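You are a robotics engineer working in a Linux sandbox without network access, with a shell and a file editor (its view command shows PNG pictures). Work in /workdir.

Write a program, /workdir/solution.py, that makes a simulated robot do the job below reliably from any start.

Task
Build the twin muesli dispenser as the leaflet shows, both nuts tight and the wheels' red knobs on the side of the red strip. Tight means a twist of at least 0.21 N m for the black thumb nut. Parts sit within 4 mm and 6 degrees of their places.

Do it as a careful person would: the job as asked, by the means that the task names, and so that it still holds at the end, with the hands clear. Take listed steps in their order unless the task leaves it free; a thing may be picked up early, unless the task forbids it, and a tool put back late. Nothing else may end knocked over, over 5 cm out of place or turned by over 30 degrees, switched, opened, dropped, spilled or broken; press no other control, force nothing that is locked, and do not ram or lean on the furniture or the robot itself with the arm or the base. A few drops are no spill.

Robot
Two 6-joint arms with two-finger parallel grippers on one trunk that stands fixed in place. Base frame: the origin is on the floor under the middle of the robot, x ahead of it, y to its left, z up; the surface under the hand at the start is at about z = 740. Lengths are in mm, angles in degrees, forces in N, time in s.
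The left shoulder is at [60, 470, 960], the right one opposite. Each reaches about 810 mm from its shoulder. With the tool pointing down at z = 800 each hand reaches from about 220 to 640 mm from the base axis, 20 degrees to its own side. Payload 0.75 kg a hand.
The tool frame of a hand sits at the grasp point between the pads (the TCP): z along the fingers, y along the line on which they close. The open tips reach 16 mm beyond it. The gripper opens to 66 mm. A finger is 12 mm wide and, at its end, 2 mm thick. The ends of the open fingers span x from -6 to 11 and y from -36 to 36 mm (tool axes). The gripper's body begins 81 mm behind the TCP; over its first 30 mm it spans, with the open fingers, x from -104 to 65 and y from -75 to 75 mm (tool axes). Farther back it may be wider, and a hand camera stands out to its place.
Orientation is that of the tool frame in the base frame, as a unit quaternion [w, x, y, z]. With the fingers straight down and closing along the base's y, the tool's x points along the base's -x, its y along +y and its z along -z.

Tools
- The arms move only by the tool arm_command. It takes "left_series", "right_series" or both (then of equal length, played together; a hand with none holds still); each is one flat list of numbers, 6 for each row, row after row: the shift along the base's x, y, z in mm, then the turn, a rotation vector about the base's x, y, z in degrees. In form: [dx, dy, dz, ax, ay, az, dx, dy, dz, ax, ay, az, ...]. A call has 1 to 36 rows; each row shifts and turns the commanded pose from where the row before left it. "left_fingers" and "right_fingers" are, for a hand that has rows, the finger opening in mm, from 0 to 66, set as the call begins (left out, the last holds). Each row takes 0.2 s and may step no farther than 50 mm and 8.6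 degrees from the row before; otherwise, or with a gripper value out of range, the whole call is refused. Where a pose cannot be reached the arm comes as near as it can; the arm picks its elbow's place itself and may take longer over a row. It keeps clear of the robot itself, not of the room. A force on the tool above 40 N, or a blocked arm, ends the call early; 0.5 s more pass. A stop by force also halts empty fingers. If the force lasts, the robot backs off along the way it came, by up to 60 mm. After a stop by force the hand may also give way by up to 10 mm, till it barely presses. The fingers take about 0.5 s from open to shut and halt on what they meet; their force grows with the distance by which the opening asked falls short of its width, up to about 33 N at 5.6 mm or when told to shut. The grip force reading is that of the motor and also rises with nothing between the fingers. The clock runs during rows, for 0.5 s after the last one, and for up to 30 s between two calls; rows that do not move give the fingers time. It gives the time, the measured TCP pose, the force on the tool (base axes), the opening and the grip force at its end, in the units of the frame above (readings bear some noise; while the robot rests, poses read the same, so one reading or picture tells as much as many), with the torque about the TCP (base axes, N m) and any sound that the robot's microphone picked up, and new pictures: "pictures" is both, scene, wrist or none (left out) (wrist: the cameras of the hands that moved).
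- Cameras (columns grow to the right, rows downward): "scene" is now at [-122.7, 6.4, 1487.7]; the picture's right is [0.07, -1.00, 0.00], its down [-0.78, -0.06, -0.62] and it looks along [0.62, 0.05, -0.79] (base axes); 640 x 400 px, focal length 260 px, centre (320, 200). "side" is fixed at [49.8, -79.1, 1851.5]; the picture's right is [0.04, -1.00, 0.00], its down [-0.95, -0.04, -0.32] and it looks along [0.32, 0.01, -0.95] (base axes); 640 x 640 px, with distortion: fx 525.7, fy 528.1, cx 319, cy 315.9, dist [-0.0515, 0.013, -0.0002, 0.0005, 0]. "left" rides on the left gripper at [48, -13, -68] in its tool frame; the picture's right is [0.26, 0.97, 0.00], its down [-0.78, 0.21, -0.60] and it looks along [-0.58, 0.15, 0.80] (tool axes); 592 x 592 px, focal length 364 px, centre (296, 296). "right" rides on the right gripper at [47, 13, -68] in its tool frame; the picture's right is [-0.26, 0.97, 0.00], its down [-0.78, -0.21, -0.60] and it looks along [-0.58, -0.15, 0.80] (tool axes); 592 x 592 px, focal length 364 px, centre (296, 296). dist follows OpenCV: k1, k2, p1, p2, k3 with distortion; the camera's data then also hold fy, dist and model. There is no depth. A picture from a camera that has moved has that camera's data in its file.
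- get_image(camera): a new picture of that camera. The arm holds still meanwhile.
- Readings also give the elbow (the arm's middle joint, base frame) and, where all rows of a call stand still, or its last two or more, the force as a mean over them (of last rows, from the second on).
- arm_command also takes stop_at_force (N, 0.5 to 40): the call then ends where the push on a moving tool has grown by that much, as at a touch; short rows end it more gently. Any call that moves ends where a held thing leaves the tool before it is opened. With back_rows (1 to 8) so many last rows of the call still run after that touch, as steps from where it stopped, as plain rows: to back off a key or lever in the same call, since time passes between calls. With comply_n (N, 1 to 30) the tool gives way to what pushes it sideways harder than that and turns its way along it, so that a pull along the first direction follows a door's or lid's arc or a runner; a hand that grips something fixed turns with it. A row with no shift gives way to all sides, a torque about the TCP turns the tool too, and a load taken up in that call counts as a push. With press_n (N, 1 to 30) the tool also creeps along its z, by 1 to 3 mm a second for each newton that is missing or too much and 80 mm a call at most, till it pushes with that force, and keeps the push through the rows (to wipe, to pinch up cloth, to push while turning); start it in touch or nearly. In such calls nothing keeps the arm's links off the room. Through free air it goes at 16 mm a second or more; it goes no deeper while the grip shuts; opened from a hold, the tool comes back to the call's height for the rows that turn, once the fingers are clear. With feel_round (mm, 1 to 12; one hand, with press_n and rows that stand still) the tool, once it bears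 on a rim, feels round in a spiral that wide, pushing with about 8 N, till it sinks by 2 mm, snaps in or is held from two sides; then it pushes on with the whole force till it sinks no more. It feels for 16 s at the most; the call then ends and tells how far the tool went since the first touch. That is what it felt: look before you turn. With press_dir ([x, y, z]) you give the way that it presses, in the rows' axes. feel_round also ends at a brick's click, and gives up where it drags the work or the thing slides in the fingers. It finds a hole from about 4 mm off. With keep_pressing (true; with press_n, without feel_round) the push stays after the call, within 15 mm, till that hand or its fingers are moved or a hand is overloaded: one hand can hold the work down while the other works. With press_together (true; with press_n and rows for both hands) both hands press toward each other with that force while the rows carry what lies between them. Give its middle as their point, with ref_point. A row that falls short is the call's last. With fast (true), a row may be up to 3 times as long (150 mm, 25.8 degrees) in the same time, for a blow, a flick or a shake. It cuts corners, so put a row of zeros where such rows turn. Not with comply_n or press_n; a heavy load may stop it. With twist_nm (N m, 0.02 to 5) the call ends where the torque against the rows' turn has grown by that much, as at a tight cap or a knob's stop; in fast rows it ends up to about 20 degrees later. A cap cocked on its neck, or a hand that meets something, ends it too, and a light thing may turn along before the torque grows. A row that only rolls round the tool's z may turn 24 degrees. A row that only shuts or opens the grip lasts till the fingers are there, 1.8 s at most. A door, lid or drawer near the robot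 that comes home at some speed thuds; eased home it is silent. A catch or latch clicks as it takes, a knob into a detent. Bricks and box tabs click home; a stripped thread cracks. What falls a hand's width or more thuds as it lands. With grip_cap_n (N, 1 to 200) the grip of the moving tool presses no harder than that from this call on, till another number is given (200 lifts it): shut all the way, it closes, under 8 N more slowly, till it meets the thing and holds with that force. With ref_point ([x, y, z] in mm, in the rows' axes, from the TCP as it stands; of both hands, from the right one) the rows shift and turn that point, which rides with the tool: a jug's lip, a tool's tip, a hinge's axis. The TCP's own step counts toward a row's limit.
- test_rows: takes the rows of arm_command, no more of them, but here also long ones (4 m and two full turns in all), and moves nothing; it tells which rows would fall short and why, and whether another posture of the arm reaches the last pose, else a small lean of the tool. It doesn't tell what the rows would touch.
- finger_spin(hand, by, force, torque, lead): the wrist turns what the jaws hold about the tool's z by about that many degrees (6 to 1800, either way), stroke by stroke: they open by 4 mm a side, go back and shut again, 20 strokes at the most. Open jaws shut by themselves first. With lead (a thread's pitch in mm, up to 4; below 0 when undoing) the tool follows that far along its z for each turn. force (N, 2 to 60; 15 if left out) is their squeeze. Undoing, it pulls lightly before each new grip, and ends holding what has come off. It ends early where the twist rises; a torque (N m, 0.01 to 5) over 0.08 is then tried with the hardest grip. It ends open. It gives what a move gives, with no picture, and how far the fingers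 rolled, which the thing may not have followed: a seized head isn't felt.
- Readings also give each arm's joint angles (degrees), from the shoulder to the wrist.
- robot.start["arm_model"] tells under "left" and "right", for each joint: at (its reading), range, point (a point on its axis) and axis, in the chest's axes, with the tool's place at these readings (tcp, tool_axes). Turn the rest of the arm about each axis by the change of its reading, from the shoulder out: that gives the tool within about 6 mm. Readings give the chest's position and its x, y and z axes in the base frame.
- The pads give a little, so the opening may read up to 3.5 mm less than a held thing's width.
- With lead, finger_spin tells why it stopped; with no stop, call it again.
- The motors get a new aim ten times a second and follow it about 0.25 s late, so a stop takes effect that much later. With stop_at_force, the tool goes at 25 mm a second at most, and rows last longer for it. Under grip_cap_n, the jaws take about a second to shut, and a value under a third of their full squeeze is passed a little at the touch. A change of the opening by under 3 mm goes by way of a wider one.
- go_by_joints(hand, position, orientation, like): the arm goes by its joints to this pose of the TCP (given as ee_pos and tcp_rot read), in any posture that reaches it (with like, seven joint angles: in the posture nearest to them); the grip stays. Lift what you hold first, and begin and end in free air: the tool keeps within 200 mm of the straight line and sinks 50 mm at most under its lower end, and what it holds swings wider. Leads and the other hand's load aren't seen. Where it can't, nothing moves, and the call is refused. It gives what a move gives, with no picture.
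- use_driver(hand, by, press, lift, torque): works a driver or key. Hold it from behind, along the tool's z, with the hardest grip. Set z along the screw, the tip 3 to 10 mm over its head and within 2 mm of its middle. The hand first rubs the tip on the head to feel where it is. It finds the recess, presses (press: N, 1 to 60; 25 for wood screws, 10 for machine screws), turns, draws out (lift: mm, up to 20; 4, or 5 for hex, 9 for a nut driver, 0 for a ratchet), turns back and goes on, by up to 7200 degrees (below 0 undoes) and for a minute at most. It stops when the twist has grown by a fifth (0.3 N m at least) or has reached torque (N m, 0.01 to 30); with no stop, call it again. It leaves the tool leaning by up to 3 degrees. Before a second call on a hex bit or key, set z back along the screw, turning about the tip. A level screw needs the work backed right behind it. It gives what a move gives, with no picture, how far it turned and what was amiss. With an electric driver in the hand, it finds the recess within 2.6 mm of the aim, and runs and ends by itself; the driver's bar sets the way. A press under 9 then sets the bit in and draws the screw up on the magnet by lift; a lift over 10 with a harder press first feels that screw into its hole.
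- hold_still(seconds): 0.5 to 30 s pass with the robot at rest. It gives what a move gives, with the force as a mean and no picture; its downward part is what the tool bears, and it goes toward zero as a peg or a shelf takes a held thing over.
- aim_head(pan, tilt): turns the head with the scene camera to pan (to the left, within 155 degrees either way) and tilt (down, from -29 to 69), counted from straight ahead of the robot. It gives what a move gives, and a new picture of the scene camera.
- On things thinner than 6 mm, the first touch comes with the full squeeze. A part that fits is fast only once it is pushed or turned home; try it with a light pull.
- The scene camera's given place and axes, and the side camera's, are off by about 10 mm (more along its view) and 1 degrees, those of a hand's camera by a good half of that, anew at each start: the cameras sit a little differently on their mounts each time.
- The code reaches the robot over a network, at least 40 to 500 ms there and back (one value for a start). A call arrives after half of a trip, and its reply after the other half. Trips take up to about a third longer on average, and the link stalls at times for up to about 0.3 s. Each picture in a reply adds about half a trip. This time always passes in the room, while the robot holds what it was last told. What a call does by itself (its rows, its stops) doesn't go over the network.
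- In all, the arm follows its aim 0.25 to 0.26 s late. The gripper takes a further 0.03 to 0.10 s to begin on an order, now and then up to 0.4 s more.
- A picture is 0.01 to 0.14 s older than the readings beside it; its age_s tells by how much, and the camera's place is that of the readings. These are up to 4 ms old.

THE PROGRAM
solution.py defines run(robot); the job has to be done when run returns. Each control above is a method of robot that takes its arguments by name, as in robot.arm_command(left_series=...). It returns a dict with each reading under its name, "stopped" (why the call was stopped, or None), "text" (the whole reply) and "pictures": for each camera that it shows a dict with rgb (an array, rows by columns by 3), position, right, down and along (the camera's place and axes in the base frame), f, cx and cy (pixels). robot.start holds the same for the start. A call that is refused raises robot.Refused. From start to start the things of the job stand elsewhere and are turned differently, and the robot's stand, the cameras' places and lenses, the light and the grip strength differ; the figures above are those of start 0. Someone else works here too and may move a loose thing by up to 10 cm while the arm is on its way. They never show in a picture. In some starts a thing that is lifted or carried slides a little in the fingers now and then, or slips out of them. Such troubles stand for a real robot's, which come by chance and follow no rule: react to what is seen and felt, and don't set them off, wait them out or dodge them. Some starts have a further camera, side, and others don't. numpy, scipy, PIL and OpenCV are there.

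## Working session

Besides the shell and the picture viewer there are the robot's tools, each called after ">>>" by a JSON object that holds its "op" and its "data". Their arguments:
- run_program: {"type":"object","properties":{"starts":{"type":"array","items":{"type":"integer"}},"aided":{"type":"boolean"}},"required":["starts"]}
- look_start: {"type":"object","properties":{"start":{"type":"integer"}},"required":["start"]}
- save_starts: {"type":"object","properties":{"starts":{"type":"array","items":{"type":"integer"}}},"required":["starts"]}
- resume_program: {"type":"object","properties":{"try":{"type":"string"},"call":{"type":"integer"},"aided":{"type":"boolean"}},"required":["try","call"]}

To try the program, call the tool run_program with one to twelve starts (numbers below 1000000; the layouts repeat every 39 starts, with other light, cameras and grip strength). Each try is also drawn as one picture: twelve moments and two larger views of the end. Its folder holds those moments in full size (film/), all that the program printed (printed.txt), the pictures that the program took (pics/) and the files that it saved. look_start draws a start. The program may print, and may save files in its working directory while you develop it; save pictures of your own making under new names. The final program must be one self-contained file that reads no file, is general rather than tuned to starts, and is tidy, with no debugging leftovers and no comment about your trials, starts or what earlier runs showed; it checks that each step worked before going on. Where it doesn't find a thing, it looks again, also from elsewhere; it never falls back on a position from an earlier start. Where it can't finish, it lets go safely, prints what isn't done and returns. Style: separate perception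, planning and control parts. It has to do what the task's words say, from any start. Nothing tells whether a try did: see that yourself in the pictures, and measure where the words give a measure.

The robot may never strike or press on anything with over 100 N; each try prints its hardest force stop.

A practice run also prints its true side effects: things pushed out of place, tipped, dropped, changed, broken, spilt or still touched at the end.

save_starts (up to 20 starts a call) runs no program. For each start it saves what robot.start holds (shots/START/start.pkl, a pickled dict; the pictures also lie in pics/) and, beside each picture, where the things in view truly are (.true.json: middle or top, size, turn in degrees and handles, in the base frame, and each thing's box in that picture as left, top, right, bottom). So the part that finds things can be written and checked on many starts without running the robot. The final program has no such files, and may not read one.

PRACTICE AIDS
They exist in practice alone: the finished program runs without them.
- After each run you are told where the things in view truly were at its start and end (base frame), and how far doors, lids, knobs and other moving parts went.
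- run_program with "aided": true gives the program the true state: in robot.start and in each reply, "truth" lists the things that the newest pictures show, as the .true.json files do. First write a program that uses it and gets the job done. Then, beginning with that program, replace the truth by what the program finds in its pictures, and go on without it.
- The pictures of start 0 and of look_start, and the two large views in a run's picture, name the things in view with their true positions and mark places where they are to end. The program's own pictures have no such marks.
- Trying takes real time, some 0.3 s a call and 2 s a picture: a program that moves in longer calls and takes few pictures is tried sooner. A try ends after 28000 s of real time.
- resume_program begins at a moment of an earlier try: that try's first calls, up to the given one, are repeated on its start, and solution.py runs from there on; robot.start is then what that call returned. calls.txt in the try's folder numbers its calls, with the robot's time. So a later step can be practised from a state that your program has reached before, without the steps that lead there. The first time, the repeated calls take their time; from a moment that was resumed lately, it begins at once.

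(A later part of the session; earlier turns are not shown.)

```bash
cd /workdir; cat src/65_skills.py
```

```text
# ---------------------------------------------------------------------------
# Control: gripping, inserting and tightening, guided by the hand's camera
# ---------------------------------------------------------------------------

TIGHT = 0.335


def close_in(arm, thing, grip, distances=(HOVER / 2, 0, 0, 0), tolerance=1.3):
    """Brings the open fingers round a thing."""
    misses = 0
    for distance in distances:
        arm.line(backed(thing.placement() @ grip.tool, distance), 8)
        misses = 0 if thing in arm.look(thing) else misses + 1
        if not thing.sure or misses > 1:
            raise Setback(f"the {thing.kind.name} is no longer where it was")
        if distance == 0 and pad_error(arm.hand, thing, grip) < tolerance:
            break


def pad_error(hand, thing, grip):
    return np.linalg.norm(carry(thing.placement() @ grip.tool, PAD) - carry(hand.placement(), PAD))


def pick(arm, thing, grip):
    close_in(arm, thing, grip)
    arm.shut(grip)
    thing.support = 0.0
    thing.attach(arm.hand)
    astray = carry(thing.local @ grip.tool, PAD)[1]
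    thing.local = shifted(thing.local, (0, -astray, 0)) @ grip.swing
    thing.loosen((0.7, 0.7 + abs(astray) / 2, 0.7, 1.5, 2.0, 1.5), pose(PAD))
    arm.servo.loosen(0.1)
    arm.line(lifted(arm.hand.placement(), LIFT), 8)
    if thing not in arm.look():
        raise Setback(f"the {thing.kind.name} is not seen in the hand")


class Insertion:
    """Lowers a hand's load to its goal."""

    def __init__(self, arm, goal, turn):
        self.arm, self.goal, self.turn = arm, goal, goal.turns[turn]
        self.thing, self.drop = arm.world.load(arm.hand), arm.grip.drop if goal.step else 0.0
        self.bottom = self.drop or -2.5

    def target(self):
        return self.goal.placement() @ self.turn

    def aim(self, height):
        """The tool's pose at which the load is so high over its goal."""
        return lifted(self.target(), height) @ inverse(self.thing.local)

    def height(self):
        return self.thing.placement()[2, 3] - self.target()[2, 3]

    def gaps(self):
        """The ways from their places to the load's guiding points."""
        return carry(self.thing.placement(), self.goal.step.guides) - carry(self.target(), self.goal.step.guides)

    def look(self):
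        self.arm.look(self.goal.support, self.arm.world.base)

    def hover(self, gate):
        for gap in 7.0, 5.0, 5.0, 4.5:
            self.arm.line(self.aim(gate + gap), 5, free=gate >= self.goal.entry())
            self.look()
            misfit = np.linalg.norm(self.gaps()[:, :2], axis=1).max()
            if misfit < 0.7 + 0.3 * self.goal.step.play and self.height() < gate + 9:
                break

    def press(self, height, pace, by_way_of=()):
        self.arm.follow(self.arm.postures([*by_way_of, self.aim(height)]), pace, picture=True, free=False)
        self.arm.world.jostle(1.0 if by_way_of else 0.3)
        self.look()

    def enter(self, gate):
        """Passes a height at which the load may catch. If it does, lifts it and comes down again in circles."""
        centre = np.zeros(3)
        for attempt in range(8):
            radius = min(0.8 * attempt, 2.4)
            self.hover(gate)
            circles = [shifted(self.aim(gate + 1 - 4 * share), centre + radius * about(2, 1200 * share)[0])
                       for share in np.linspace(0, 1, 25 if attempt else 0)]
            self.press(max(gate - 7, self.bottom), max(radius, 1) if attempt else 2.5, circles)
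            if self.gaps()[:, 2].max() < max(gate - 3, gate / 2, self.drop + 2.5):
                return
            centre = np.clip(-0.4 * self.gaps().mean(0), -1.5, 1.5) * (1, 1, 0)
        raise Setback(f"the {self.thing.kind.name} does not go in")

    def insert(self):
        for gate in self.goal.step.gates:
            self.enter(gate)
        for attempt in itertools.count():
            highest = self.gaps()[:, 2].max()
            if self.height() <= self.drop + 1.8 + 0.4 * attempt:
                return
            if attempt > 4:
                raise Setback(f"the {self.thing.kind.name} does not go home")
            if attempt % 2 and highest > self.drop + 3:
                self.enter(min([gate for gate in self.goal.step.gates if gate > highest - 1] + [highest + 8]))
            else:
                self.press(self.bottom - 0.7 * attempt, 6)

    def set_down(self):
        self.arm.line(self.aim(5), 6)
        self.look()
        for depth in 1.5, 3.0, 4.5:
            self.press(-depth, 3)
            if self.height() < 1.0:
                break

    def run(self):
        """Sets the load in or down, lets go and backs off."""
        arm, thing, step = self.arm, self.thing, self.goal.step
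        if step:
            self.insert()
        else:
            self.set_down()
        arm.let_go()
        thing.attach(arm.world.base if step else None)
        thing.local[2, 3] -= self.drop
        if thing.kind is WHEEL:
            thing.loosen((0.7, 1.0, 1.0, 1, 12, 1), thing.local)
        else:
            thing.relabel(inverse(self.turn))
            thing.loosen((0.7, 0.7, 1.0, 1, 1, 1))
        arm.servo.loosen(0.1)
        arm.line(backed(arm.hand.placement(), HOVER), 10)
        return thing in arm.look(thing)


class Tightening:
    """Runs a nut down its rod, stroke by stroke, till it is tight."""

    def __init__(self, arm, nut, stroke):
        self.arm, self.nut, self.stroke = arm, nut, stroke
        self.twists, self.resisted = [0.0] * 12, False

    def height(self):
        return self.nut.local[2, 3] - NUT_SEAT

    def yaw(self):
        return heading(self.arm.hand.seen_from(self.nut)[0][:, 1])

    def tight(self):
        latest = np.sort(self.twists[-12:])
        return latest[-3:].mean() > TIGHT or latest.mean() > 0.8 * TIGHT

    def look(self):
        self.arm.world.jostle(0.4)
        if self.height() < 1.5:
            self.arm.world.all(YOKE)[0].loosen((0.15, 0.15, 0.15, 0.15, 0.05, 0.05))
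        self.arm.look(self.nut)

    def turn(self, hold, room):
        """Turns the nut briskly while it is far from its seat, else by a few degrees. Gives how far it went."""
        free, before = 360 * (self.height() - 0.45) / THREAD_PITCH, self.yaw()
        start = self.nut.placement(), spun(2, before - heading(hold[:, 1])) @ hold
        if free > 20 and not self.resisted:
            self.resisted = self.arm.screw(*start, min(free, room, 250), picture=True, twist_nm=TIGHT)
        else:
            self.arm.screw(*start, 4 if self.twists[-1] > 0.15 else 10)
        self.twists.append(self.arm.twist())
        turned = (before - self.yaw() + 30) % 360 - 30
        self.nut.local[2, 3] = max(self.nut.local[2, 3] - THREAD_PITCH * turned / 360, NUT_SEAT)
        self.nut.loosen((0.02, 0.02, 0.02 + turned / 1500, 0.02, 0.02, 0))
        if self.arm.picture is not None:
            self.look()
        return turned

    def make_stroke(self):
        self.arm.shut(self.stroke.grip)
        self.look()
        hold, turned = self.arm.hand.seen_from(self.nut)[0], 0.0
        for _ in range(40):
            turned += self.turn(hold, self.stroke.angle - turned)
            if self.tight() or turned > self.stroke.angle - 8 or not self.arm.holds():
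                break
        self.arm.let_go()
        return turned

    def run(self):
        arm, nut, grip = self.arm, self.nut, self.stroke.grip
        close_in(arm, nut, grip)
        for _ in range(math.ceil(360 * (self.height() / THREAD_PITCH + 1.5) / (self.stroke.angle - 8))):
            turned = self.make_stroke()
            if self.tight():
                break
            path = arm.arc(nut.placement(), turned)[:-1] + [nut.placement() @ grip.tool]
            arm.follow(arm.postures(path), 21, picture=True)
            self.look()
            if pad_error(arm.hand, nut, grip) > 2.2:
                close_in(arm, nut, grip, (0, 0, 0), 2.2)
        if not self.tight() or self.height() > 1.5:
            raise Setback("the nut does not get tight")
```

```bash
cd /workdir; cat src/45_world.py src/40_belief.py
```

```text
# ---------------------------------------------------------------------------
# Perception: what is known of the things, and how pictures change it
# ---------------------------------------------------------------------------

PAD = np.array([4.0, 0.0, 11.0])


def resting_spreads(find, shift, yaw):
    """The doubt about a thing that rests on the table."""
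    return np.array([shift, shift, 0.15, 0.1, 0.1, yaw if find.kind.yaw_period(find.placement) else 0])


class Thing(Node):
    """It is located while it has a believed place, and sure once a hand's camera has seen it there.

    A lost thing may have fallen over; its pose then tells where it was last known to be.
    Its misses count the latest pictures in which it should have shown well and did not.
    """

    def __init__(self, belief, kind):
        super().__init__(belief, pose((420, 0, TABLE)), np.zeros(6))
        self.kind, self.shape = kind, kind.shape
        self.located = self.sure = self.lost = False
        self.support, self.misses = 0.0, 0

    def centre(self):
        return carry(self.placement(), self.shape.middle)

    def held(self):
        return isinstance(self.parent, Hand)

    def landmark(self):
        return self.sure and not self.held() and (self.parent is None or self.parent.sure)

    def stands(self):
        return min(lean(self.placement() @ twin) for twin in self.kind.twins) < 15

    def body(self):
        return self.shape, self.placement()

    def unsettle(self, with_base=False):
        """Allows for its having moved a little: in the fingers, in the dispenser or on the table."""
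        if self.held():
            self.loosen((3, 0.7, 3, 2, 7, 2), pose(PAD))
        elif self.parent:
            self.loosen((0.6, 0.6, 0.6, 0.4, 0.4, 0.4))
            if with_base:
                self.parent.unsettle()
        else:
            self.loosen((4, 4, 0, 0, 0, 1.5 if self.kind.yaw_period(self.local) else 0))

    def distrust(self):
        self.sure, self.lost = False, True

    def lose(self):
        self.attach(None)
        self.distrust()
        self.located = False


class World:
    def __init__(self, start):
        self.belief = Belief()
        self.hands = [Hand(self.belief, name, start) for name in ("left", "right")]
        self.neck = Node(self.belief, np.eye(4), np.zeros(6))
        self.head = Node(self.belief, np.eye(4), (9, 9, 13, 0.9, 0.9, 0.9), self.neck)
        self.things = [Thing(self.belief, kind) for kind in KINDS for _ in range(kind.count)]
        self.base = self.all(BASE)[0]
        self.mat = None
        for hand in self.hands:
            self.find_fingers(hand, start["pictures"][hand.name])

    def all(self, kind):
        return [thing for thing in self.things if thing.kind is kind]

    def load(self, hand):
        return next((thing for thing in self.things if thing.parent is hand), None)

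    def unsure(self):
        return [thing for thing in self.things if not thing.sure]

    def inset(self, points):
        """How far some points lie inside the mat's edges."""
        return -outside(self.mat, points)

    def ground(self, placement):
        return MAT if self.inset(placement[:3, 3]) > 20 else UNKNOWN

    def read(self, reply):
        for hand in self.hands:
            hand.read(reply)

    def jostle(self, amount):
        """Allows for the base having slid by about so many mm."""
        self.base.loosen(amount * np.array([1, 1, 0, 0, 0, 0.4]))

    def find_fingers(self, hand, picture):
        """Finds where the camera sits on the hand, from the fingers' outlines."""
        expected = hand.seen_from(hand.camera)[0]
        sighting = sight(View(picture), jaws_shape(hand.opening), expected, hand.doubt(hand.camera))
        if sighting is not None and sighting.support > 0.75:
            self.belief.correct(hand, hand.camera, sighting)

    def view(self, picture, camera):
        """The picture without the robot's own arms."""
        view, frame = View(picture), inverse(camera.placement())
        for hand in self.hands:
            if camera is hand.camera:
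                view.hide(hand.jaws(), frame @ hand.placement(), 4)
            else:
                for shape, placement in hand.bodies(hand.joints):
                    view.hide(shape, frame @ placement, 6)
        return view

    def around(self, thing, camera):
        frame = inverse(camera.placement())
        return [(other.shape, frame @ other.placement()) for other in self.things
                if other.located and other is not thing]

    def search(self, survey, accept):
        for thing in self.things:
            if thing.landmark() or thing.held():
                survey.explain(thing.shape, thing.placement())
        unsure = self.unsure()
        survey.search([thing.kind for thing in unsure], [thing.kind for thing in unsure if thing.lost], accept)

    def under_leaflet(self, find):
        """Whether a find is just the leaflet's stand."""
        leaflet, middle = self.all(LEAFLET)[0], carry(find.placement, find.kind.shape.middle)
        return leaflet.located and outside(carry(leaflet.placement(), leaflet.shape.hull), middle) < 3

    def nearest(self, things, find):
        """The thing that a find most likely is."""
        def distance(thing):
            return np.linalg.norm((thing.placement() - find.placement)[:3, 3]) if thing.located else 120
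        return min((thing for thing in things if thing.kind is find.kind), key=distance)

    def glimpse(self, picture):
        """Locates the unsure things roughly in a picture of the head's camera."""
        self.neck.local = stated_pose(picture)
        unsure, survey = self.unsure(), Survey(self.view(picture, self.head), self.head.placement())

        def accept(finds):
            find, thing = finds[0], self.nearest(unsure, finds[0])
            if self.under_leaflet(find):
                return None
            unsure.remove(thing)
            thing.reset(find.placement, resting_spreads(find, 50, 3))
            seen = thing.seen_from(self.head)[0]
            across = np.eye(3) - np.outer(unit(seen[:3, 3]), unit(seen[:3, 3]))
            information = block_diag(across / 9, np.zeros((3, 3)))
            self.belief.correct(thing, self.head, Sighting(seen, information, np.zeros(6)))
            thing.located, thing.sure = True, find.kind.count == 1 and not thing.lost
            return find.placement

        if survey.mat.any():
            self.mat = survey.mat_corners()
            self.search(survey, accept)

    def look(self, hand, picture, focus=()):
        """Measures the load, the things in focus and a few landmarks in a hand's picture. Gives those seen."""
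        hand.forget()
        camera, view, seen = hand.camera, self.view(picture, hand.camera), set()
        load = self.load(hand)
        if load and self.measure_load(view, camera, load):
            seen.add(load)
        edges = {thing: len(Outline(view, thing.shape, thing.seen_from(camera)[0], gap=5.0))
                 for thing in self.things if thing.landmark() and thing.kind is not LEAFLET}
        for thing in sorted(edges, key=lambda thing: -edges[thing]):
            assembly = [other for other in seen if self.base in (other, other.parent)]
            wanted = thing in focus or thing.parent is None or len(assembly) < 3
            if wanted and edges[thing] >= 12 and self.measure_landmark(view, camera, thing, bool(assembly)):
                seen.add(thing)
        if self.unsure():
            survey = Survey(view, camera.placement(), 200 * any(thing.lost for thing in self.things))
            self.search(survey, lambda finds: self.confirm(view, camera, finds, seen))
        return seen

    def sight(self, view, camera, thing):
        behind = self.ground(thing.placement()) if thing.parent is None else UNKNOWN
        sighting = sight(view, thing.shape, thing.seen_from(camera)[0], thing.doubt(camera),
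                         self.around(thing, camera), behind)
        return sighting and replace(sighting, support=sighting.support / thing.kind.clarity)

    def sight_wider(self, view, camera, thing, sighting, margin, with_base=False):
        """Looks again with more doubt about a thing that may have moved, and keeps that doubt if it fits better."""
        covariance = self.belief.covariance.copy()
        thing.unsettle(with_base)
        wider, needed = self.sight(view, camera, thing), 0.55
        if sighting:
            needed = max(needed, sighting.support + (-0.03 if sighting.surprise > 25 else margin))
        if wider and wider.support > needed:
            return wider
        self.belief.covariance = covariance
        return sighting

    def measure_load(self, view, camera, load):
        """Measures a held thing, which may have slid in the fingers."""
        load.loosen((0.1, 0.05, 0.1, 0.1, 0.2, 0.1), pose(PAD))
        sighting = self.sight(view, camera, load)
        if not sighting or sighting.support < max(0.6, 0.9 * load.support) or sighting.surprise > 16:
            sighting = self.sight_wider(view, camera, load, sighting, 0.02)
        if not sighting or sighting.support < 0.45:
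            return False
        self.belief.correct(load, camera, sighting)
        load.support = sighting.support
        return True

    def measure_landmark(self, view, camera, thing, base_known):
        """Measures a thing at rest. One on the table is no longer sure if it should show well and does not."""
        sighting = self.sight(view, camera, thing)
        if not sighting:
            return False
        poor = sighting.support < 0.6 or sighting.surprise > 20
        if poor and sighting.edges > 45 and not (thing is self.base and base_known):
            sighting = self.sight_wider(view, camera, thing, sighting, 0.1, not base_known)
        if sighting.support > 0.5 and sighting.surprise < 30:
            self.belief.correct(thing, camera, sighting)
            thing.support, thing.misses = sighting.support, 0
            return True
        if sighting.support < 0.35 and sighting.edges > (200 if thing is self.base else 30):
            thing.misses += 1
            if thing.parent is None:
                thing.sure = False
        return False

    def best_match(self, view, camera, finds, leaning):
        """Of some finds, the one that fits the picture's edges best, and its sighting; None if none shows."""
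        kind, frame, best = finds[0].kind, inverse(camera.placement()), None
        others = [(other.shape, frame @ other.placement()) for other in self.things if other.landmark()]
        for find in finds:
            spreads = np.maximum(resting_spreads(find, 4, 5), (6, 6, 8, 8, 8, 8) if leaning else (0, 0, 1, 0.5, 0.5, 0))
            spreads = both(frame[:3, :3]) * spreads
            square = kind is HOPPER or kind is CHAMBER and kind.yaw_period(find.placement) < 360
            for angle in range(0, kind.period if square else 1, 30 if leaning else 15):
                turned = replace(find, placement=find.placement @ spun(2, angle))
                sighting = sight(view, kind.shape, frame @ turned.placement, spreads @ spreads.T, others,
                                 self.ground(find.placement), 6 if leaning else 2)
                if sighting and sighting.edges >= 30 and (not best or sighting.support > best[1].support):
                    best = turned, sighting
        return best and (best[0], replace(best[1], support=best[1].support / kind.clarity))

    def confirm(self, view, camera, finds, seen):
        """Takes one of some finds for an unsure thing if its edges show, too, and gives its pose.

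        A lost thing may lean on something.
        """
        thing, match = self.nearest(self.unsure(), finds[0]), self.best_match(view, camera, finds, False)
        if not match:
            return None
        (find, sighting), spreads = match, resting_spreads(match[0], 20, 10)
        if thing.lost and sighting.support < 0.8:
            match = self.best_match(view, camera, finds, True)
            if match and match[1].support > max(sighting.support + 0.1, 0.7):
                (find, sighting), spreads = match, (20, 20, 20, 15, 15, 15)
        shown = view.shows(view.project(carry(sighting.placement, thing.shape.skin))).mean()
        if (sighting.support < 0.6 or find.quality < (1.2 if sighting.support > 0.75 and thing.lost else 1.8)
                or shown < (0.3 if thing.kind.count == 1 else 0.7)):
            return None
        body, others = (thing.shape, camera.placement() @ sighting.placement), filter(Thing.landmark, self.things)
        if self.under_leaflet(find) or any(gap_between(body, other.body(), 0) < -4 for other in others):
            return None
        thing.reset(find.placement, spreads)
        self.belief.correct(thing, camera, sighting)
        thing.located, thing.sure, thing.lost, thing.misses = True, True, False, 0
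        seen.add(thing)
        return thing.placement()


# ---------------------------------------------------------------------------
# Perception: one Kalman filter over the things' poses and the arms' errors
# ---------------------------------------------------------------------------

class Belief:
    """The joint uncertainty of all members. Each has a slot in it and can be nudged."""

    def __init__(self):
        self.covariance = np.zeros((0, 0))
        self.members = []

    def enrol(self, member, spreads):
        first = len(self.covariance)
        self.covariance = block_diag(self.covariance, np.diag(np.square(spreads)))
        self.members.append(member)
        return slice(first, len(self.covariance))

    def blank(self):
        return np.zeros((6, len(self.covariance)))

    def correct(self, node, camera, sighting):
        """Takes in what a camera's picture tells of a node."""
        applied = np.zeros(len(self.covariance))
        for _ in range(3):
            expected, slopes = node.seen_from(camera)
            shared = self.covariance @ slopes.T
            gain = shared @ np.linalg.inv(np.eye(6) + sighting.information @ slopes @ shared)
            surprise = step_between(expected, sighting.placement) + slopes @ applied
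            change = gain @ (sighting.information @ surprise + sighting.pull)
            for member in self.members:
                member.nudge((change - applied)[member.slot])
            applied = change
        self.covariance -= gain @ sighting.information @ shared.T
        self.covariance = (self.covariance + self.covariance.T) / 2


class Frame:
    """A member of the belief that has a placement, and slopes that tell how it moves with each number."""

    def seen_from(self, other):
        """The pose in another frame, and its slopes."""
        if other is None:
            return self.placement(), self.slopes()
        here, there = self.placement(), other.placement()
        slopes = self.slopes() - lever(here[:3, 3] - there[:3, 3]) @ other.slopes()
        return inverse(there) @ here, both(there[:3, :3].T) @ slopes

    def doubt(self, other):
        """The covariance of the pose in another frame."""
        slopes = self.seen_from(other)[1]
        return slopes @ self.belief.covariance @ slopes.T


class Node(Frame):
    """A frame with an uncertain pose in its parent's frame, or in the robot's if it has no parent."""

    def __init__(self, belief, local, spreads, parent=None):
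        self.belief, self.local, self.parent = belief, local, parent
        self.slot = belief.enrol(self, spreads)

    def nudge(self, step):
        self.local = nudged(self.local, step)

    def placement(self):
        return self.local if self.parent is None else self.parent.placement() @ self.local

    def slopes(self):
        if self.parent is None:
            slopes, above = self.belief.blank(), np.eye(4)
        else:
            above = self.parent.placement()
            slopes = lever(above[:3, :3] @ self.local[:3, 3]) @ self.parent.slopes()
        slopes[:, self.slot] = both(above[:3, :3])
        return slopes

    def attach(self, parent):
        """From now on rides with this parent, from where it is."""
        change = np.eye(len(self.belief.covariance))
        self.local, change[self.slot] = self.seen_from(parent)
        self.parent = parent
        self.belief.covariance = change @ self.belief.covariance @ change.T

    def relabel(self, twin):
        """Takes another frame of the same body for its own."""
        change = np.eye(len(self.belief.covariance))
        change[self.slot, self.slot] = lever(self.local[:3, :3] @ twin[:3, 3])
        self.local = self.local @ twin
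        self.belief.covariance = change @ self.belief.covariance @ change.T

    def reset(self, local, spreads, parent=None):
        self.local, self.parent = local, parent
        self.belief.covariance[self.slot] = self.belief.covariance[:, self.slot] = 0
        self.loosen(spreads)

    def loosen(self, spreads, frame=None):
        """Adds doubt along and about the axes of a frame that is given in the parent's."""
        mixing = np.eye(6) if frame is None else lever(self.local[:3, 3] - frame[:3, 3]) @ both(frame[:3, :3])
        self.belief.covariance[self.slot, self.slot] += mixing @ np.diag(np.square(spreads)) @ mixing.T

    def settle(self, local, spreads):
        """Takes in that the node must lie near this pose in its parent's frame."""
        self.belief.correct(self, self.parent, Sighting(local, np.diag(np.square(spreads) ** -1.0), np.zeros(6)))


class Hand(Frame):
    """Where a tool truly is: its joints' readings, with their offsets, the arm's sag and stand, and a rest."""

    OFFSETS, SAG, STAND, REST = slice(0, 6), slice(6, 12), slice(12, 15), slice(15, 21)
    SPREADS = np.array([1.0, 1.2, 1.5, 3.0, 3.0, 3.0, 0, 0.05, 0.08, 0.3, 0.5, 0, 2.0, 2.0, 2.0] +
                       [0.5] * 3 + [0.13] * 3)
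    UPPER_ARM, FOREARM = link_shape(42, 306), link_shape(36, 300)

    def __init__(self, belief, name, start):
        side = 1 if name == "right" else -1
        self.belief, self.name, self.linkage = belief, name, Linkage(side)
        self.errors = np.zeros(len(self.SPREADS))
        self.slot = belief.enrol(self, self.SPREADS)
        self.gripper = gripper_shape(side)
        self.mounts = []
        self.read(start)
        self.last_joints = self.joints
        self.camera = Node(belief, self.mounts[0], np.zeros(6), self)
        self.camera.loosen((3.5, 3.5, 8.0, 0.4, 0.4, 0.4), self.camera.local)

    def read(self, reply):
        """Takes the joints from the tool's reading, or from the camera's finer one if there is a picture."""
        rotation = Rotation.from_quat(np.roll(reply[f"{self.name}_tcp_rot"], -1)).as_matrix()
        tool = pose(reply[f"{self.name}_ee_pos"], rotation)
        picture = (reply.get("pictures") or {}).get(self.name)
        if picture is not None:
            self.mounts.append(inverse(tool) @ stated_pose(picture))
            steps = [step_between(self.mounts[0], mount) for mount in self.mounts]
            tool = stated_pose(picture) @ inverse(nudged(self.mounts[0], np.mean(steps, 0)))
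        self.joints, self.opening = self.linkage.joints(tool), reply[f"{self.name}_opening"]

    def jaws(self, opening=None):
        return jaws_shape(round(self.opening if opening is None else opening))

    def bodies(self, joints, opening=None):
        """The shapes and poses of the jaws, the gripper, the forearm and the upper arm."""
        tool, points = self.tool(joints), self.linkage.links(joints + self.bias(joints))[1]
        return [(self.jaws(opening), tool), (self.gripper, tool),
                (self.FOREARM, pointing(points[2], points[3])), (self.UPPER_ARM, pointing(points[1], points[2]))]

    def nudge(self, step):
        self.errors += step

    def bias(self, joints):
        return self.errors[self.OFFSETS] + self.errors[self.SAG] * self.linkage.loads(joints)

    def tool(self, joints):
        tool = self.linkage.tool(joints + self.bias(joints))
        return nudged(shifted(tool, self.errors[self.STAND]), self.errors[self.REST])

    def placement(self):
        return self.tool(self.joints)

    def slopes(self):
        jacobian = self.linkage.jacobian(self.joints + self.bias(self.joints))
        slopes = self.belief.blank()
        slopes[:, self.slot] = np.c_[jacobian, jacobian * self.linkage.loads(self.joints), np.eye(6, 3), np.eye(6)]
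        return slopes

    def joints_for(self, tools):
        """The readings at which the tool truly has this pose, or roughly each of many poses."""
        bare = np.array(tools)
        bare[..., :3, 3] -= self.errors[self.STAND] + self.errors[self.REST][:3]
        bare[..., :3, :3] = turn(-self.errors[self.REST][3:]) @ bare[..., :3, :3]
        joints = self.linkage.joints(bare)
        if joints.ndim > 1:
            return joints - self.bias(self.joints)
        return joints - self.bias(joints - self.errors[self.OFFSETS])

    def forget(self):
        """The unexplained rest of the error fades as the posture changes."""
        kept = 0.98 * math.exp(-np.linalg.norm(self.joints - self.last_joints) / 40)
        rest = slice(self.slot.start + self.REST.start, self.slot.stop)
        covariance = self.belief.covariance
        covariance[rest] *= kept
        covariance[:, rest] *= kept
        covariance[rest, rest] += np.diag((1 - kept ** 2) * self.SPREADS[self.REST] ** 2)
        self.errors[self.REST] *= kept
        self.last_joints = self.joints
```

```bash
cd /workdir; cat src/60_arm.py src/27_kinds.py; cat src/00_head.py
```

```text
# ---------------------------------------------------------------------------
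# Control: driving the soft joints onto their aims
# ---------------------------------------------------------------------------

class Setback(Exception):
    """Something did not go as planned."""


class Servo:
    """Learns how far each joint rests from its command: by a sag, by friction and by a wander that fades."""

    SAG = np.array([0.0, 0.18, 0.15, 0.45, 0.14, 0.0])
    FRICTION = np.array([0.11, 0.12, 0.48, 0.10, 0.14, 0.10])
    LOADED_FRICTION = np.array([0.0, 0.11, 0.0, 0.0, 0.0, 0.0])
    WANDER = np.array([0.13, 0.17, 0.28, 0.17, 0.22, 0.22])

    def __init__(self, linkage):
        self.linkage = linkage
        self.learned = np.zeros((6, 3))
        self.covariance = np.array([np.diag([0.15, 0.05, wander]) ** 2 for wander in self.WANDER])

    def lag(self, joints, ways=0):
        loads = self.linkage.loads(joints)
        sag, friction, wander = self.learned.T
        friction = np.maximum(self.FRICTION + self.LOADED_FRICTION * np.abs(loads) + friction, 0.02)
        return self.SAG * loads + sag + wander - ways * friction

    def commands(self, start, postures):
        """The joint commands that lead through the postures, and the way that each joint moves last."""
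        self.age(np.linalg.norm(np.diff([start, *postures], axis=0), axis=1).sum())
        commands, ways, reached = [], np.zeros(6), start
        for joints in postures:
            moving = np.abs(joints - reached) > 0.04
            ways, reached = np.where(moving, np.sign(joints - reached), ways), np.where(moving, joints, reached)
            commands.append(joints - self.lag(joints, ways))
        return commands, ways

    def age(self, travel):
        """With each motion the wander is partly drawn anew, and the sag changes a little."""
        kept = 0.25 + 0.35 * math.exp(-travel / 15)
        self.learned[:, 2] *= kept
        self.covariance *= np.outer([1, 1, kept], [1, 1, kept])
        self.covariance[:, 2, 2] += (1 - kept ** 2) * self.WANDER ** 2
        self.loosen(0.005 + 0.007 * math.sqrt(travel))

    def loosen(self, sag):
        self.covariance[:, 0, 0] += sag ** 2

    def learn(self, errors, ways):
        for k in np.nonzero(ways)[0]:
            slopes = np.array([1.0, -ways[k], 1.0])
            shared = self.covariance[k] @ slopes
            gain = shared / (slopes @ shared + 0.08 ** 2)
            self.learned[k] += gain * np.clip(errors[k], -0.8, 0.8)
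            self.covariance[k] -= np.outer(gain, shared)


class Arm:
    """Moves one hand. Its aims are true poses, as the world's belief has them."""

    def __init__(self, robot, world, hand):
        self.robot, self.world, self.hand, self.linkage = robot, world, hand, hand.linkage
        self.servo = Servo(hand.linkage)
        self.reply = robot.start
        self.picture = self.grip = None
        self.assume_command()

    def call(self, control, **arguments):
        """Uses one of the robot's controls and takes in its readings."""
        try:
            self.reply = getattr(self.robot, control)(**arguments)
        except self.robot.Refused as refusal:
            raise Setback(f"the robot refused a call ({refusal})") from None
        self.world.read(self.reply)
        self.picture = (self.reply.get("pictures") or {}).get(self.hand.name)

    def assume_command(self):
        """After a motion of the robot's own, the command is only known to lie near the readings."""
        self.command = self.linkage.tool(self.hand.joints - self.servo.lag(self.hand.joints))
        self.trusted_rows = 0

    def synchronise(self):
        """In free air, sets the command anew by an absolute move to where the hand is, if it may have drifted."""
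        if self.trusted_rows <= 0:
            self.servo = Servo(self.linkage)
            self.assume_command()
            quaternion = np.roll(Rotation.from_matrix(self.command[:3, :3]).as_quat(), 1)
            like = np.insert(self.hand.joints * self.linkage.senses, 2, 0.0)
            self.call("go_by_joints", hand=self.hand.name, position=self.command[:3, 3].tolist(),
                      orientation=quaternion.tolist(), like=like.tolist())
            self.trusted_rows = 1200

    def play(self, poses, opening=None, picture=False, **options):
        """Commands one pose for each row. Gives the reason if the robot stopped early."""
        name, poses = self.hand.name, subdivided([self.command] + poses, 48.0, 8.4)
        if opening is not None:
            options[f"{name}_fingers"] = opening
        for first in range(0, len(poses), 36):
            path = [self.command] + poses[first:first + 36]
            rows = np.concatenate([step_between(a, b) for a, b in zip(path, path[1:])]).round(5)
            pictures = "wrist" if picture and first + 36 >= len(poses) else "none"
            self.call("arm_command", **{f"{name}_series": rows.tolist()}, pictures=pictures, **options)
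            self.command, self.trusted_rows = path[-1], self.trusted_rows - len(path)
            if self.reply["stopped"]:
                self.assume_command()
                return self.reply["stopped"]
        return None

    def paced(self, waypoints, pace):
        """Postures along the waypoints, so many mm a row at most, easing in and out."""
        path = [self.hand.joints]
        for joints in waypoints:
            path += list(np.linspace(path[-1], joints, math.ceil(np.abs(joints - path[-1]).max() / 3) + 2)[1:])
        tools = [self.linkage.tool(joints) for joints in path]
        steps = np.array([step_between(a, b) for a, b in zip(tools, tools[1:])])
        turning = np.maximum(np.linalg.norm(steps[:, 3:], axis=1), np.abs(np.diff(path, axis=0)).max(1))
        rows = np.maximum(np.linalg.norm(steps[:, :3], axis=1) / pace, turning / min(7.0, pace / 3))
        marks = np.r_[0, np.cumsum(rows + 1e-9)]
        for count in itertools.count(1):
            speeds = np.minimum(np.arange(1, count + 1), np.arange(count, 0, -1)) * max(0.34, 5 / pace)
            covered = np.cumsum(np.minimum(speeds, 1))
            if covered[-1] >= marks[-1]:
                reached = covered / covered[-1] * marks[-1]
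                return list(np.transpose([np.interp(reached, marks, column) for column in np.transpose(path)]))

    def follow(self, waypoints, pace, opening=None, picture=False, free=True):
        """Moves through postures. In free air it learns from where it ends, and leaves the joints at ease."""
        aim = waypoints[-1]
        commands, ways = self.servo.commands(self.hand.joints, self.paced(waypoints, pace))
        commands += commands[-1:] * 2 + [aim - self.servo.lag(aim)]
        stopped = self.play([self.linkage.tool(joints) for joints in commands], opening, picture)
        if stopped:
            raise Setback(f"the {self.hand.name} arm was stopped ({stopped})")
        if self.grip and not self.holds():
            raise Setback(f"the {self.hand.name} hand has lost its load")
        if free:
            if np.linalg.norm(step_between(self.hand.tool(aim), self.hand.placement())[:3]) > 18:
                self.assume_command()
                raise Setback(f"the {self.hand.name} arm fell short of its aim")
            self.servo.learn(self.hand.joints - aim, ways)

    def postures(self, tools):
        """Postures along straight lines through some tool poses."""
        postures = [self.hand.joints_for(tool) for tool in subdivided([self.hand.placement()] + tools, 6.0, 6.0)]
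        if min(map(self.linkage.room, postures)) < min(-7, self.linkage.room(self.hand.joints) - 1):
            raise Setback(f"the {self.hand.name} arm cannot reach its aim")
        return postures

    def line(self, tool, pace, picture=True, free=True):
        self.follow(self.postures([tool]), pace, None, picture, free)

    def arc(self, axis, angle):
        """Tool poses along a turn about a frame's z axis."""
        tool = inverse(axis) @ self.hand.placement()
        return [axis @ spun(2, part) @ tool for part in np.linspace(0, angle, math.ceil(abs(angle) / 8) + 1)[1:]]

    def screw(self, axis, tool, angle, **options):
        """Turns clockwise down a thread, from a tool pose in its frame. Tells whether the twist stopped it."""
        postures = [self.hand.joints_for(axis @ pose(-THREAD_PITCH * part / 360 * UP, about(2, -part)) @ tool)
                    for part in np.linspace(0, angle, math.ceil(angle / 7) + 1)[1:]]
        commands = self.servo.commands(self.hand.joints, postures)[0]
        stopped = self.play([self.linkage.tool(joints) for joints in commands], **options)
        if stopped:
            self.command = self.linkage.tool(self.hand.joints)
        self.trusted_rows = 0
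        return bool(stopped)

    def twist(self):
        """The torque against a clockwise turn, as the wrist's last motor feels it."""
        return -np.array(self.reply[f"{self.hand.name}_ft_torque"]) @ self.linkage.tool(self.hand.joints)[:3, 2]

    def set_fingers(self, opening, picture=False):
        self.play([self.command] * 4, opening, picture)

    def shut(self, grip):
        self.grip = grip
        self.set_fingers(0, picture=True)
        if not self.holds():
            raise Setback(f"the {self.hand.name} hand did not close on its part")

    def holds(self):
        return max(self.grip.width - 5.5, 0.8) < self.hand.opening < self.grip.width + 3

    def let_go(self):
        opening, self.grip = self.grip.opening, None
        self.set_fingers(opening)

    def look(self, *focus):
        """Measures things in the newest picture of this hand. Gives those seen."""
        if self.picture is None:
            self.play([self.command], picture=True)
        picture, self.picture = self.picture, None
        return self.world.look(self.hand, picture, focus)


# ---------------------------------------------------------------------------
# The kinds of things
# ---------------------------------------------------------------------------

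def grounded(shape, rotation):
    """The pose, so turned, in which a shape just touches the plane z = 0."""
    return pose((0, 0, -(shape.hull @ rotation[2]).min()), rotation)


class Kind:
    """A kind of thing. It looks the same when turned by the period about its axis; a round one has period 0.

    The tumbles are the turns that take it from its usual rest on the table to its other ones.
    """

    def __init__(self, name, shape, material, count, period, axis=2, tumbles=(), flip=None, clarity=1.0):
        self.name, self.shape, self.material, self.count = name, shape, material, count
        self.period, self.axis, self.clarity = period, axis, clarity
        self.rests = [grounded(shape, about(*tumble)) for tumble in ((0, 0), *tumbles)]
        self.twins = [spun(axis, angle) for angle in np.arange(0, 360, period or 10)]
        if flip is not None:
            self.twins += [flip @ twin for twin in self.twins]

    def yaw_period(self, rest):
        """The same period for turns on the table."""
        return self.period if abs(rest[2, self.axis]) > 0.99 else 360


LEAFLET = Kind("leaflet", leaflet_shape(), WHITE, 1, 360)
BASE = Kind("base", base_shape(), STEEL, 1, 360)
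CUP = Kind("cup", cup_shape(), WHITE, 2, 0, tumbles=[(0, 83), (0, 180)])
PILLAR = Kind("pillar", pillar_shape(), BLACK, 2, 0, tumbles=[(0, 90)], flip=pose((0, 0, 80), about(0, 180)))
YOKE = Kind("yoke", yoke_shape(), WOOD, 1, 180)
NUT = Kind("nut", nut_shape(), BLACK, 2, 0, tumbles=[(0, 90), (0, 180)])
CHAMBER = Kind("chamber", chamber_shape(), WHITE, 2, 180, tumbles=[(0, 90), (1, 90), (0, 180)])
WHEEL = Kind("wheel", wheel_shape(), WHITE, 2, 60, axis=1, tumbles=[(0, 90)])
HOPPER = Kind("hopper", hopper_shape(), CLEAR, 2, 90, tumbles=[(0, 90), (0, 180)], clarity=0.8)
LID = Kind("lid", lid_shape(), RED, 2, 0, tumbles=[(0, 148), (0, 180)])
KINDS = [LEAFLET, BASE, YOKE, CUP, PILLAR, NUT, CHAMBER, WHEEL, HOPPER, LID]


"""Builds the twin muesli dispenser with a two-armed robot.

Perception finds the parts with the head's camera and measures them with the hands' cameras; the
same measurements calibrate the arms. Planning picks a hand, a grip and a free path for each part.
Control drives the soft joints onto their aims, and the job checks each step before the next.
"""

import collections
import functools
import itertools
import math
from dataclasses import dataclass, replace

import cv2
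import numpy as np
from scipy.linalg import block_diag
from scipy.spatial import ConvexHull
from scipy.spatial.transform import Rotation

TABLE = 740.0
UP = np.array([0.0, 0.0, 1.0])
```

```bash
cd /workdir; ls runs/018_start85 | head -20; ls runs/018_start85 | wc -l; grep -n "PRINT\|PICK\|PLACED" runs/018_start85/log.txt | cut -c1-170 | tail -30; cat dev/hooks.py | head -150
```

```text
calls.txt
film
film.png
log.txt
looks.pkl
o006.jpg
o008.jpg
o009.jpg
o010.jpg
o012.jpg
o013.jpg
o014.jpg
o015.jpg
o016.jpg
o018.jpg
o019.jpg
o020.jpg
o021.jpg
o022.jpg
o023.jpg
324
53:[52 206s] PLACED pillar  [-0.3  0.3  0.4 -0.1 -0.6  0. ]
56:[54 216s] PICK pillar right [ 443.6 -257.4  779.9] lean 0 tilt 0 drop 0.0 q [27.5 24.3 93.   4.  62.2 -1.8]
67:[64 247s] PLACED pillar  [ 0.9 -0.3 -0.1 -0.1 -0.1 -0.1]
70:[65 252s] PICK yoke right [ 317.9 -138.2  745. ] lean 0 tilt 10 drop 0.0 q [ 47.4  21.8 111.4  13.6  38.5 -44.9]
86:[79 294s] PLACED yoke  [-0.6 -0.3  0.6 -0.1 -0.2 -0. ]
89:[81 305s] PICK nut left [485.6 315.6 748.4] lean 0 tilt 0 drop 0.0 q [-18.6  31.2  93.5  -1.6  55.6   0.7]
100:[91 335s] PLACED nut  [-0.  -0.1 -0.4 -0.4 -0.   0.1]
191:[183 622s] PICK nut right [ 625.5 -135.5  748.5] lean 0 tilt 20 drop 0.0 q [29.4 54.9 50.1  4.1 54.3  0. ]
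207:[198 660s] PLACED nut  [ 0.4 -0.3 -0.5 -0.1  0.4 -0. ]
283:[274 912s] PICK chamber left [517.6 433.8 777.5] lean 0 tilt 20 drop 0.0 q [-10.3  17.1 109.4  18.5  39.7 -52.8]
295:[285 946s] PLACED chamber  [-0.2 -0.5 -0.   0.2  0.1 -0.1]
298:[287 957s] PICK chamber right [ 524.7 -264.   776.9] lean 0 tilt 10 drop 0.0 q [26.6 32.3 81.  -5.6 61.8 66.7]
309:[297 988s] PLACED chamber  [-0.8 -0.2  0.5  0.1  0.3  0.1]
312:[299 1000s] PICK wheel left [354.1 236.7 758.5] lean 0 tilt 25 drop 0 q [-58.9  14.5 127.2  36.4  43.3 -77.2]
325:[311 1037s] PLACED wheel  [  0.5  -0.8  -0.1 -15.8  -1.1  -0.2]
328:[313 1050s] PICK wheel right [ 445.1 -352.5  758.6] lean 60 tilt 25 drop 0 q [ 33.2  14.1 127.7 -36.8  35.7  64.1]
339:[323 1081s] PLACED wheel  [  1.5   1.1  -0.  -45.9  -4.9   0.8]
342:[325 1091s] PRINT Setback: the hopper is not where it was.
351:[332 1135s] PICK hopper left [608.  190.6 794. ] lean 0 tilt 20 drop 0.0 q [-26.9  36.6  68.5   9.6  57.8 -32. ]
393:[366 1300s] PRINT Setback: the hopper does not go in.
400:[372 1323s] PLACED hopper table [ 0.4 -0.3  0.5 -0.   0.1 -0.3]
409:[380 1382s] PICK hopper left [400.4 274.7 794. ] lean 0 tilt 20 drop 0.0 q [-30.7  -1.7 127.   14.8  39.  -42.5]
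419:[390 1414s] PLACED hopper  [-0.1  0.9  0.7  0.   0.1  0.3]
422:[392 1425s] PICK hopper right [ 605.3 -555.6  793.9] lean 0 tilt 10 drop 0.0 q [-11.6  31.9  73.8  -1.7  65.2  33.8]
441:[409 1484s] PLACED hopper  [-0.3 -0.7  0.7 -0.1  0.  -0.2]
444:[411 1495s] PICK lid left [497.6 202.7 756. ] lean 0 tilt 30 drop 0.0 q [-15.9  37.8  86.5 -37.1  58.3 103.5]
456:[422 1534s] PLACED lid  [-0.1  0.1  0.5  0.1  0.2 -0.1]
459:[425 1546s] PICK lid right [ 438.  -528.6  755.9] lean 0 tilt 20 drop 0.0 q [  2.2  16.7 119.4 -25.3  41.   94.6]
472:[437 1582s] PLACED lid  [0.2 0.4 0.5 0.1 0.  0.1]
476:[442 1609s] PRINT The dispenser is built.


# ===== development hooks =====
import pickle, time, traceback, builtins, os, re, io, zlib, base64
np.set_printoptions(linewidth=200, suppress=True, precision=1)
_F = None; _TRUTH = {}
_S = dict(t=0, n=0, truth=[], k=0)
def log(*a):
    builtins.print('[%d %.0fs]' % (_S['n'], _S['t']), *a, file=_F, flush=True)
def print(*a):
    log('PRINT', *a); builtins.print('[%d]' % _S['n'], *a)
_NAMES = {'dispenser base': BASE, 'wooden yoke': YOKE, 'portion cup': CUP, 'black pillar': PILLAR, 'wheel chamber': CHAMBER, 'paddle wheel': WHEEL, 'clear hopper': HOPPER, 'hopper lid': LID, 'black thumb nut': NUT}
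class Proxy:
    def __init__(s, robot): s._r = robot; s.start = robot.start; s.Refused = robot.Refused
    def __getattr__(s, name):
        f = getattr(s._r, name)
        def g(**kw):
            _S['n'] += 1
            if _S['t'] > _S['limit']: raise Overtime()
            try: r = f(**kw)
            except Exception as e:
                log('REFUSED', name, e); raise
            _S['t'] = r.get('time', _S['t']); _S['r'] = r
            if r.get('pictures') and 'truth' in r: _S['truth'] = r['truth']; _TRUTH[_S['n']] = r['truth']
            extra = [l for l in r['text'].split('\n') if not re.match(r'(left_|right_|time:|chest|head pan|truth|(left|right) joints allow)', l) and l.strip()]
            if extra or r.get('stopped'): log('TEXT', name, ' / '.join(extra)[:400], '| stopped:', r.get('stopped'))
            if any('heard' in l for l in extra): builtins.print('[%d]' % _S['n'], [l for l in extra if 'heard' in l])
            return r
        return g
def _ids():
    ids = {('kind', k.name): k for k in KINDS}; ids.update({('shape', k.name): k.shape for k in KINDS})
    ids.update({('step', i): s for i, s in enumerate(STEPS)})
    ids.update({('class', n): c for n, c in globals().items() if isinstance(c, type) and c.__module__ == Kind.__module__})
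    return ids
def _dump(job):
    ids = {id(v): k for k, v in _ids().items()}; ids[id(job.robot)] = ('robot',)
    for a in job.arms.values(): ids[id(a.reply)] = ('reply',)
    for a in job.arms.values():
        if a.picture is not None: ids[id(a.picture)] = ('none',)
    class P(pickle.Pickler):
        def persistent_id(s, o): return ids.get(id(o))
    b = io.BytesIO(); P(b).dump(job); open('state%03d.bin' % _S['n'], 'wb').write(zlib.compress(b.getvalue()))
def _load(data, robot):
    ids = _ids(); ids.update({('robot',): robot, ('reply',): robot and robot.start, ('none',): None})
    class U(pickle.Unpickler):
        def persistent_load(s, k): return ids[k]
    return U(io.BytesIO(zlib.decompress(data))).load()
def _overlay(W, hand, picture, things, name):
    view = W.view(picture, hand.camera); im = picture['rgb'][..., ::-1].copy()
    for t in things:
        T = t.seen_from(hand.camera)[0]; o = Outline(view, t.shape, T, W.around(t, hand.camera))
        if len(o) < 3: continue
        o.search(T, 3); w = o.misfit(T, 1.2)[1] / o.weights
        for p, k in zip(view.project(carry(T, o.points)), w): cv2.circle(im, tuple(np.rint(p * 4).astype(int)), 3, (0, 255, 0) if k > .3 else (0, 0, 255), -1, cv2.LINE_AA, 2)
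    cv2.imwrite(name, im, [cv2.IMWRITE_JPEG_QUALITY, 85])
_correct = Belief.correct
def correct(self, node, camera, s):
    if isinstance(node, Thing) and s.edges: _S.setdefault('c', []).append('%s%s %.2f/%d/%.0f' % ('*' if node.held() else '', node.kind.name[:3], s.support, s.edges, s.surprise))
    return _correct(self, node, camera, s)
Belief.correct = correct
_wider = World.sight_wider
def sight_wider(self, view, camera, thing, sighting, *a):
    r = _wider(self, view, camera, thing, sighting, *a)
    if r is not sighting: _S.setdefault('c', []).append('WIDE(%.2f)' % (sighting.support if sighting else 0))
    return r
World.sight_wider = sight_wider
_ml = World.measure_landmark
def measure_landmark(self, view, camera, thing, *a):
    m = thing.misses; r = _ml(self, view, camera, thing, *a)
    if thing.misses > m: _S.setdefault('c', []).append('MISS:%s%d' % (thing.kind.name[:3], thing.misses))
    return r
World.measure_landmark = measure_landmark
_look = World.look; _LOOKS = []
def look(self, hand, picture, *a, **kw):
    _S['c'] = []; t0 = time.process_time(); seen = _look(self, hand, picture, *a, **kw); load = self.load(hand); txt = ''
    if load:
        g = _S.get('goal')
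        if g is not None and np.linalg.norm((g() - load.placement())[:2, 3]) < 15: txt += ' off%s' % step_between(g(), load.placement())
        if _S.get('grip') is not None: txt += ' inhand%s' % step_between(pose(PAD), load.local @ _S['grip'].tool @ pose(PAD))
    elif _S.get('thing') is not None and _S.get('grip') is not None:
        th = _S['thing']
        if th.parent is None or th.kind is NUT: txt += ' togo%s' % step_between(hand.placement() @ pose(PAD), th.placement() @ _S['grip'].tool @ pose(PAD))
        if th.kind is NUT and th.parent is self.base: txt += ' h %.2f base %s' % (th.local[2, 3] - NUT_SEAT, np.r_[self.base.local[:2, 3], heading(self.base.local[:, 0])])
    log(' look', hand.name[0], ' '.join(_S['c']), txt, 'F%s' % np.array(_S['r'][hand.name + '_wrist_force']).round(), 'op', hand.opening, 'unsure %s' % [t.kind.name for t in self.unsure()] if self.unsure() else '', '%.1fs' % (time.process_time() - t0))
    _LOOKS.append((_S['n'], hand.name, hand.opening, hand.camera.local.copy(), hand.joints.copy(), [(t.kind.name, t.seen_from(hand.camera)[0], t.held(), t in seen, t.parent is not None) for t in self.things if t.located]))
    _overlay(self, hand, picture, set(seen) | ({load} if load else set()) | {t for t in (a[0] if a else ()) if t is not None and t.located}, 'o%03d.jpg' % _S['n'])
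    return seen
World.look = look
_glimpse = World.glimpse
def glimpse(self, picture):
    un = self.unsure(); _glimpse(self, picture)
    log('GLIMPSE', ['%s %s %.0f' % (t.kind.name, t.centre().round(), lean(t.local)) if t.located else t.kind.name + ' NONE' for t in un])
    if len(un) < 6: log('  TRUE', [(t['name'], t['centre'], t['yaw'], t['tilt']) for t in _S['truth'] if _NAMES.get(t['name']) in [u.kind for u in un]])
World.glimpse = glimpse
_pick = pick
def pick(arm, thing, grip):
    _S.update(thing=thing, grip=grip, goal=None); T = grip.tool
    log('PICK', thing.kind.name, arm.hand.name, thing.centre(), 'lean %.0f' % lean(thing.placement()), 'tilt %.0f' % (180 - lean(thing.placement() @ T)), 'drop', grip.drop, 'q', arm.hand.joints)
    return _pick(arm, thing, grip)
_init = Insertion.__init__
def init(self, arm, goal, turn):
    _init(self, arm, goal, turn); _S.update(goal=self.target)
Insertion.__init__ = init
_press = Insertion.press
def press(self, height, pace, by_way_of=()):
    _press(self, height, pace, by_way_of); log('  PRESS', self.thing.kind.name, 'to %.1f %s -> h %.1f' % (height, 'circles' if by_way_of else '', self.height()), self.gaps()[:, 2] if self.goal.step else '')
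Insertion.press = press
_confirm = Job.confirm
def confirm(self, thing, goal):
    log('PLACED', thing.kind.name, 'table' if goal.step is None else '', step_between(goal.placement(), thing.placement())); _S.update(thing=None, goal=None)
    return _confirm(self, thing, goal)
Job.confirm = confirm
_tighten = Tightening.run
def tighten(self):
    arm, nut, stroke = self.arm, self.nut, self.stroke
    _S.update(thing=nut, grip=stroke.grip, goal=None); log('TIGHTEN', arm.hand.name, 'tilt %.0f' % (180 - lean(stroke.grip.tool)), 'angle', stroke.angle, 'q', arm.hand.joints)
    _tighten(self); _S.update(thing=None); builtins.print('[%d] twists' % _S['n'], ' '.join('%.2f' % t for t in self.twists[-4:]))
Tightening.run = tighten
_screw = Arm.screw
def screw(self, axis, tool, angle, **kw):
    q = self.hand.joints
    if _S.get('yaws') and self.twist() > 0.1: kw['picture'] = True
    r = _screw(self, axis, tool, angle, **kw)
    yaw = [t['yaw'] for t in _S['truth'] if 'nut' in t['name'] and np.linalg.norm(np.array(t['centre']) - axis[:3, 3]) < 50] if kw.get('picture') else ''
    log('  SCREW %.0f -> roll %.1f twist %.2f' % (angle, self.hand.joints[5] - q[5], self.twist()), 'op', self.hand.opening, yaw)
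    return r
Arm.screw = screw
_print = print
def print(m):
    if m.startswith('Not done'): m = m[:60] + '...'
    if _S.get('last') != m: _print(m[:110])
    _S['last'] = m
class Overtime(BaseException): pass
_S['limit'] = 2600
def _dumping(name):
    f = getattr(Job, name)
    def g(self, *a):
        log('STATE', name, *map(str, a)); _dump(self); return f(self, *a)
    setattr(Job, name, g)
for _n in 'install', 'fasten', 'clear_hands': _dumping(_n)
_prep = Planner.preparation
def preparation(self, agenda, settled):
    t0 = time.process_time(); r = _prep(self, agenda, settled)
    log('PREPARE', r[0] and (r[0].kind.name, r[0].centre(), r[1].local[:3, 3]), '%.0fs' % (time.process_time() - t0)); return r
Planner.preparation = preparation
_learn = Servo.learn
_SERVO = []
def learn(self, errors, ways):
    _SERVO.append((_S['n'], self.linkage.senses[0], errors, ways, self.learned.copy())); return _learn(self, errors, ways)
Servo.learn = learn
```

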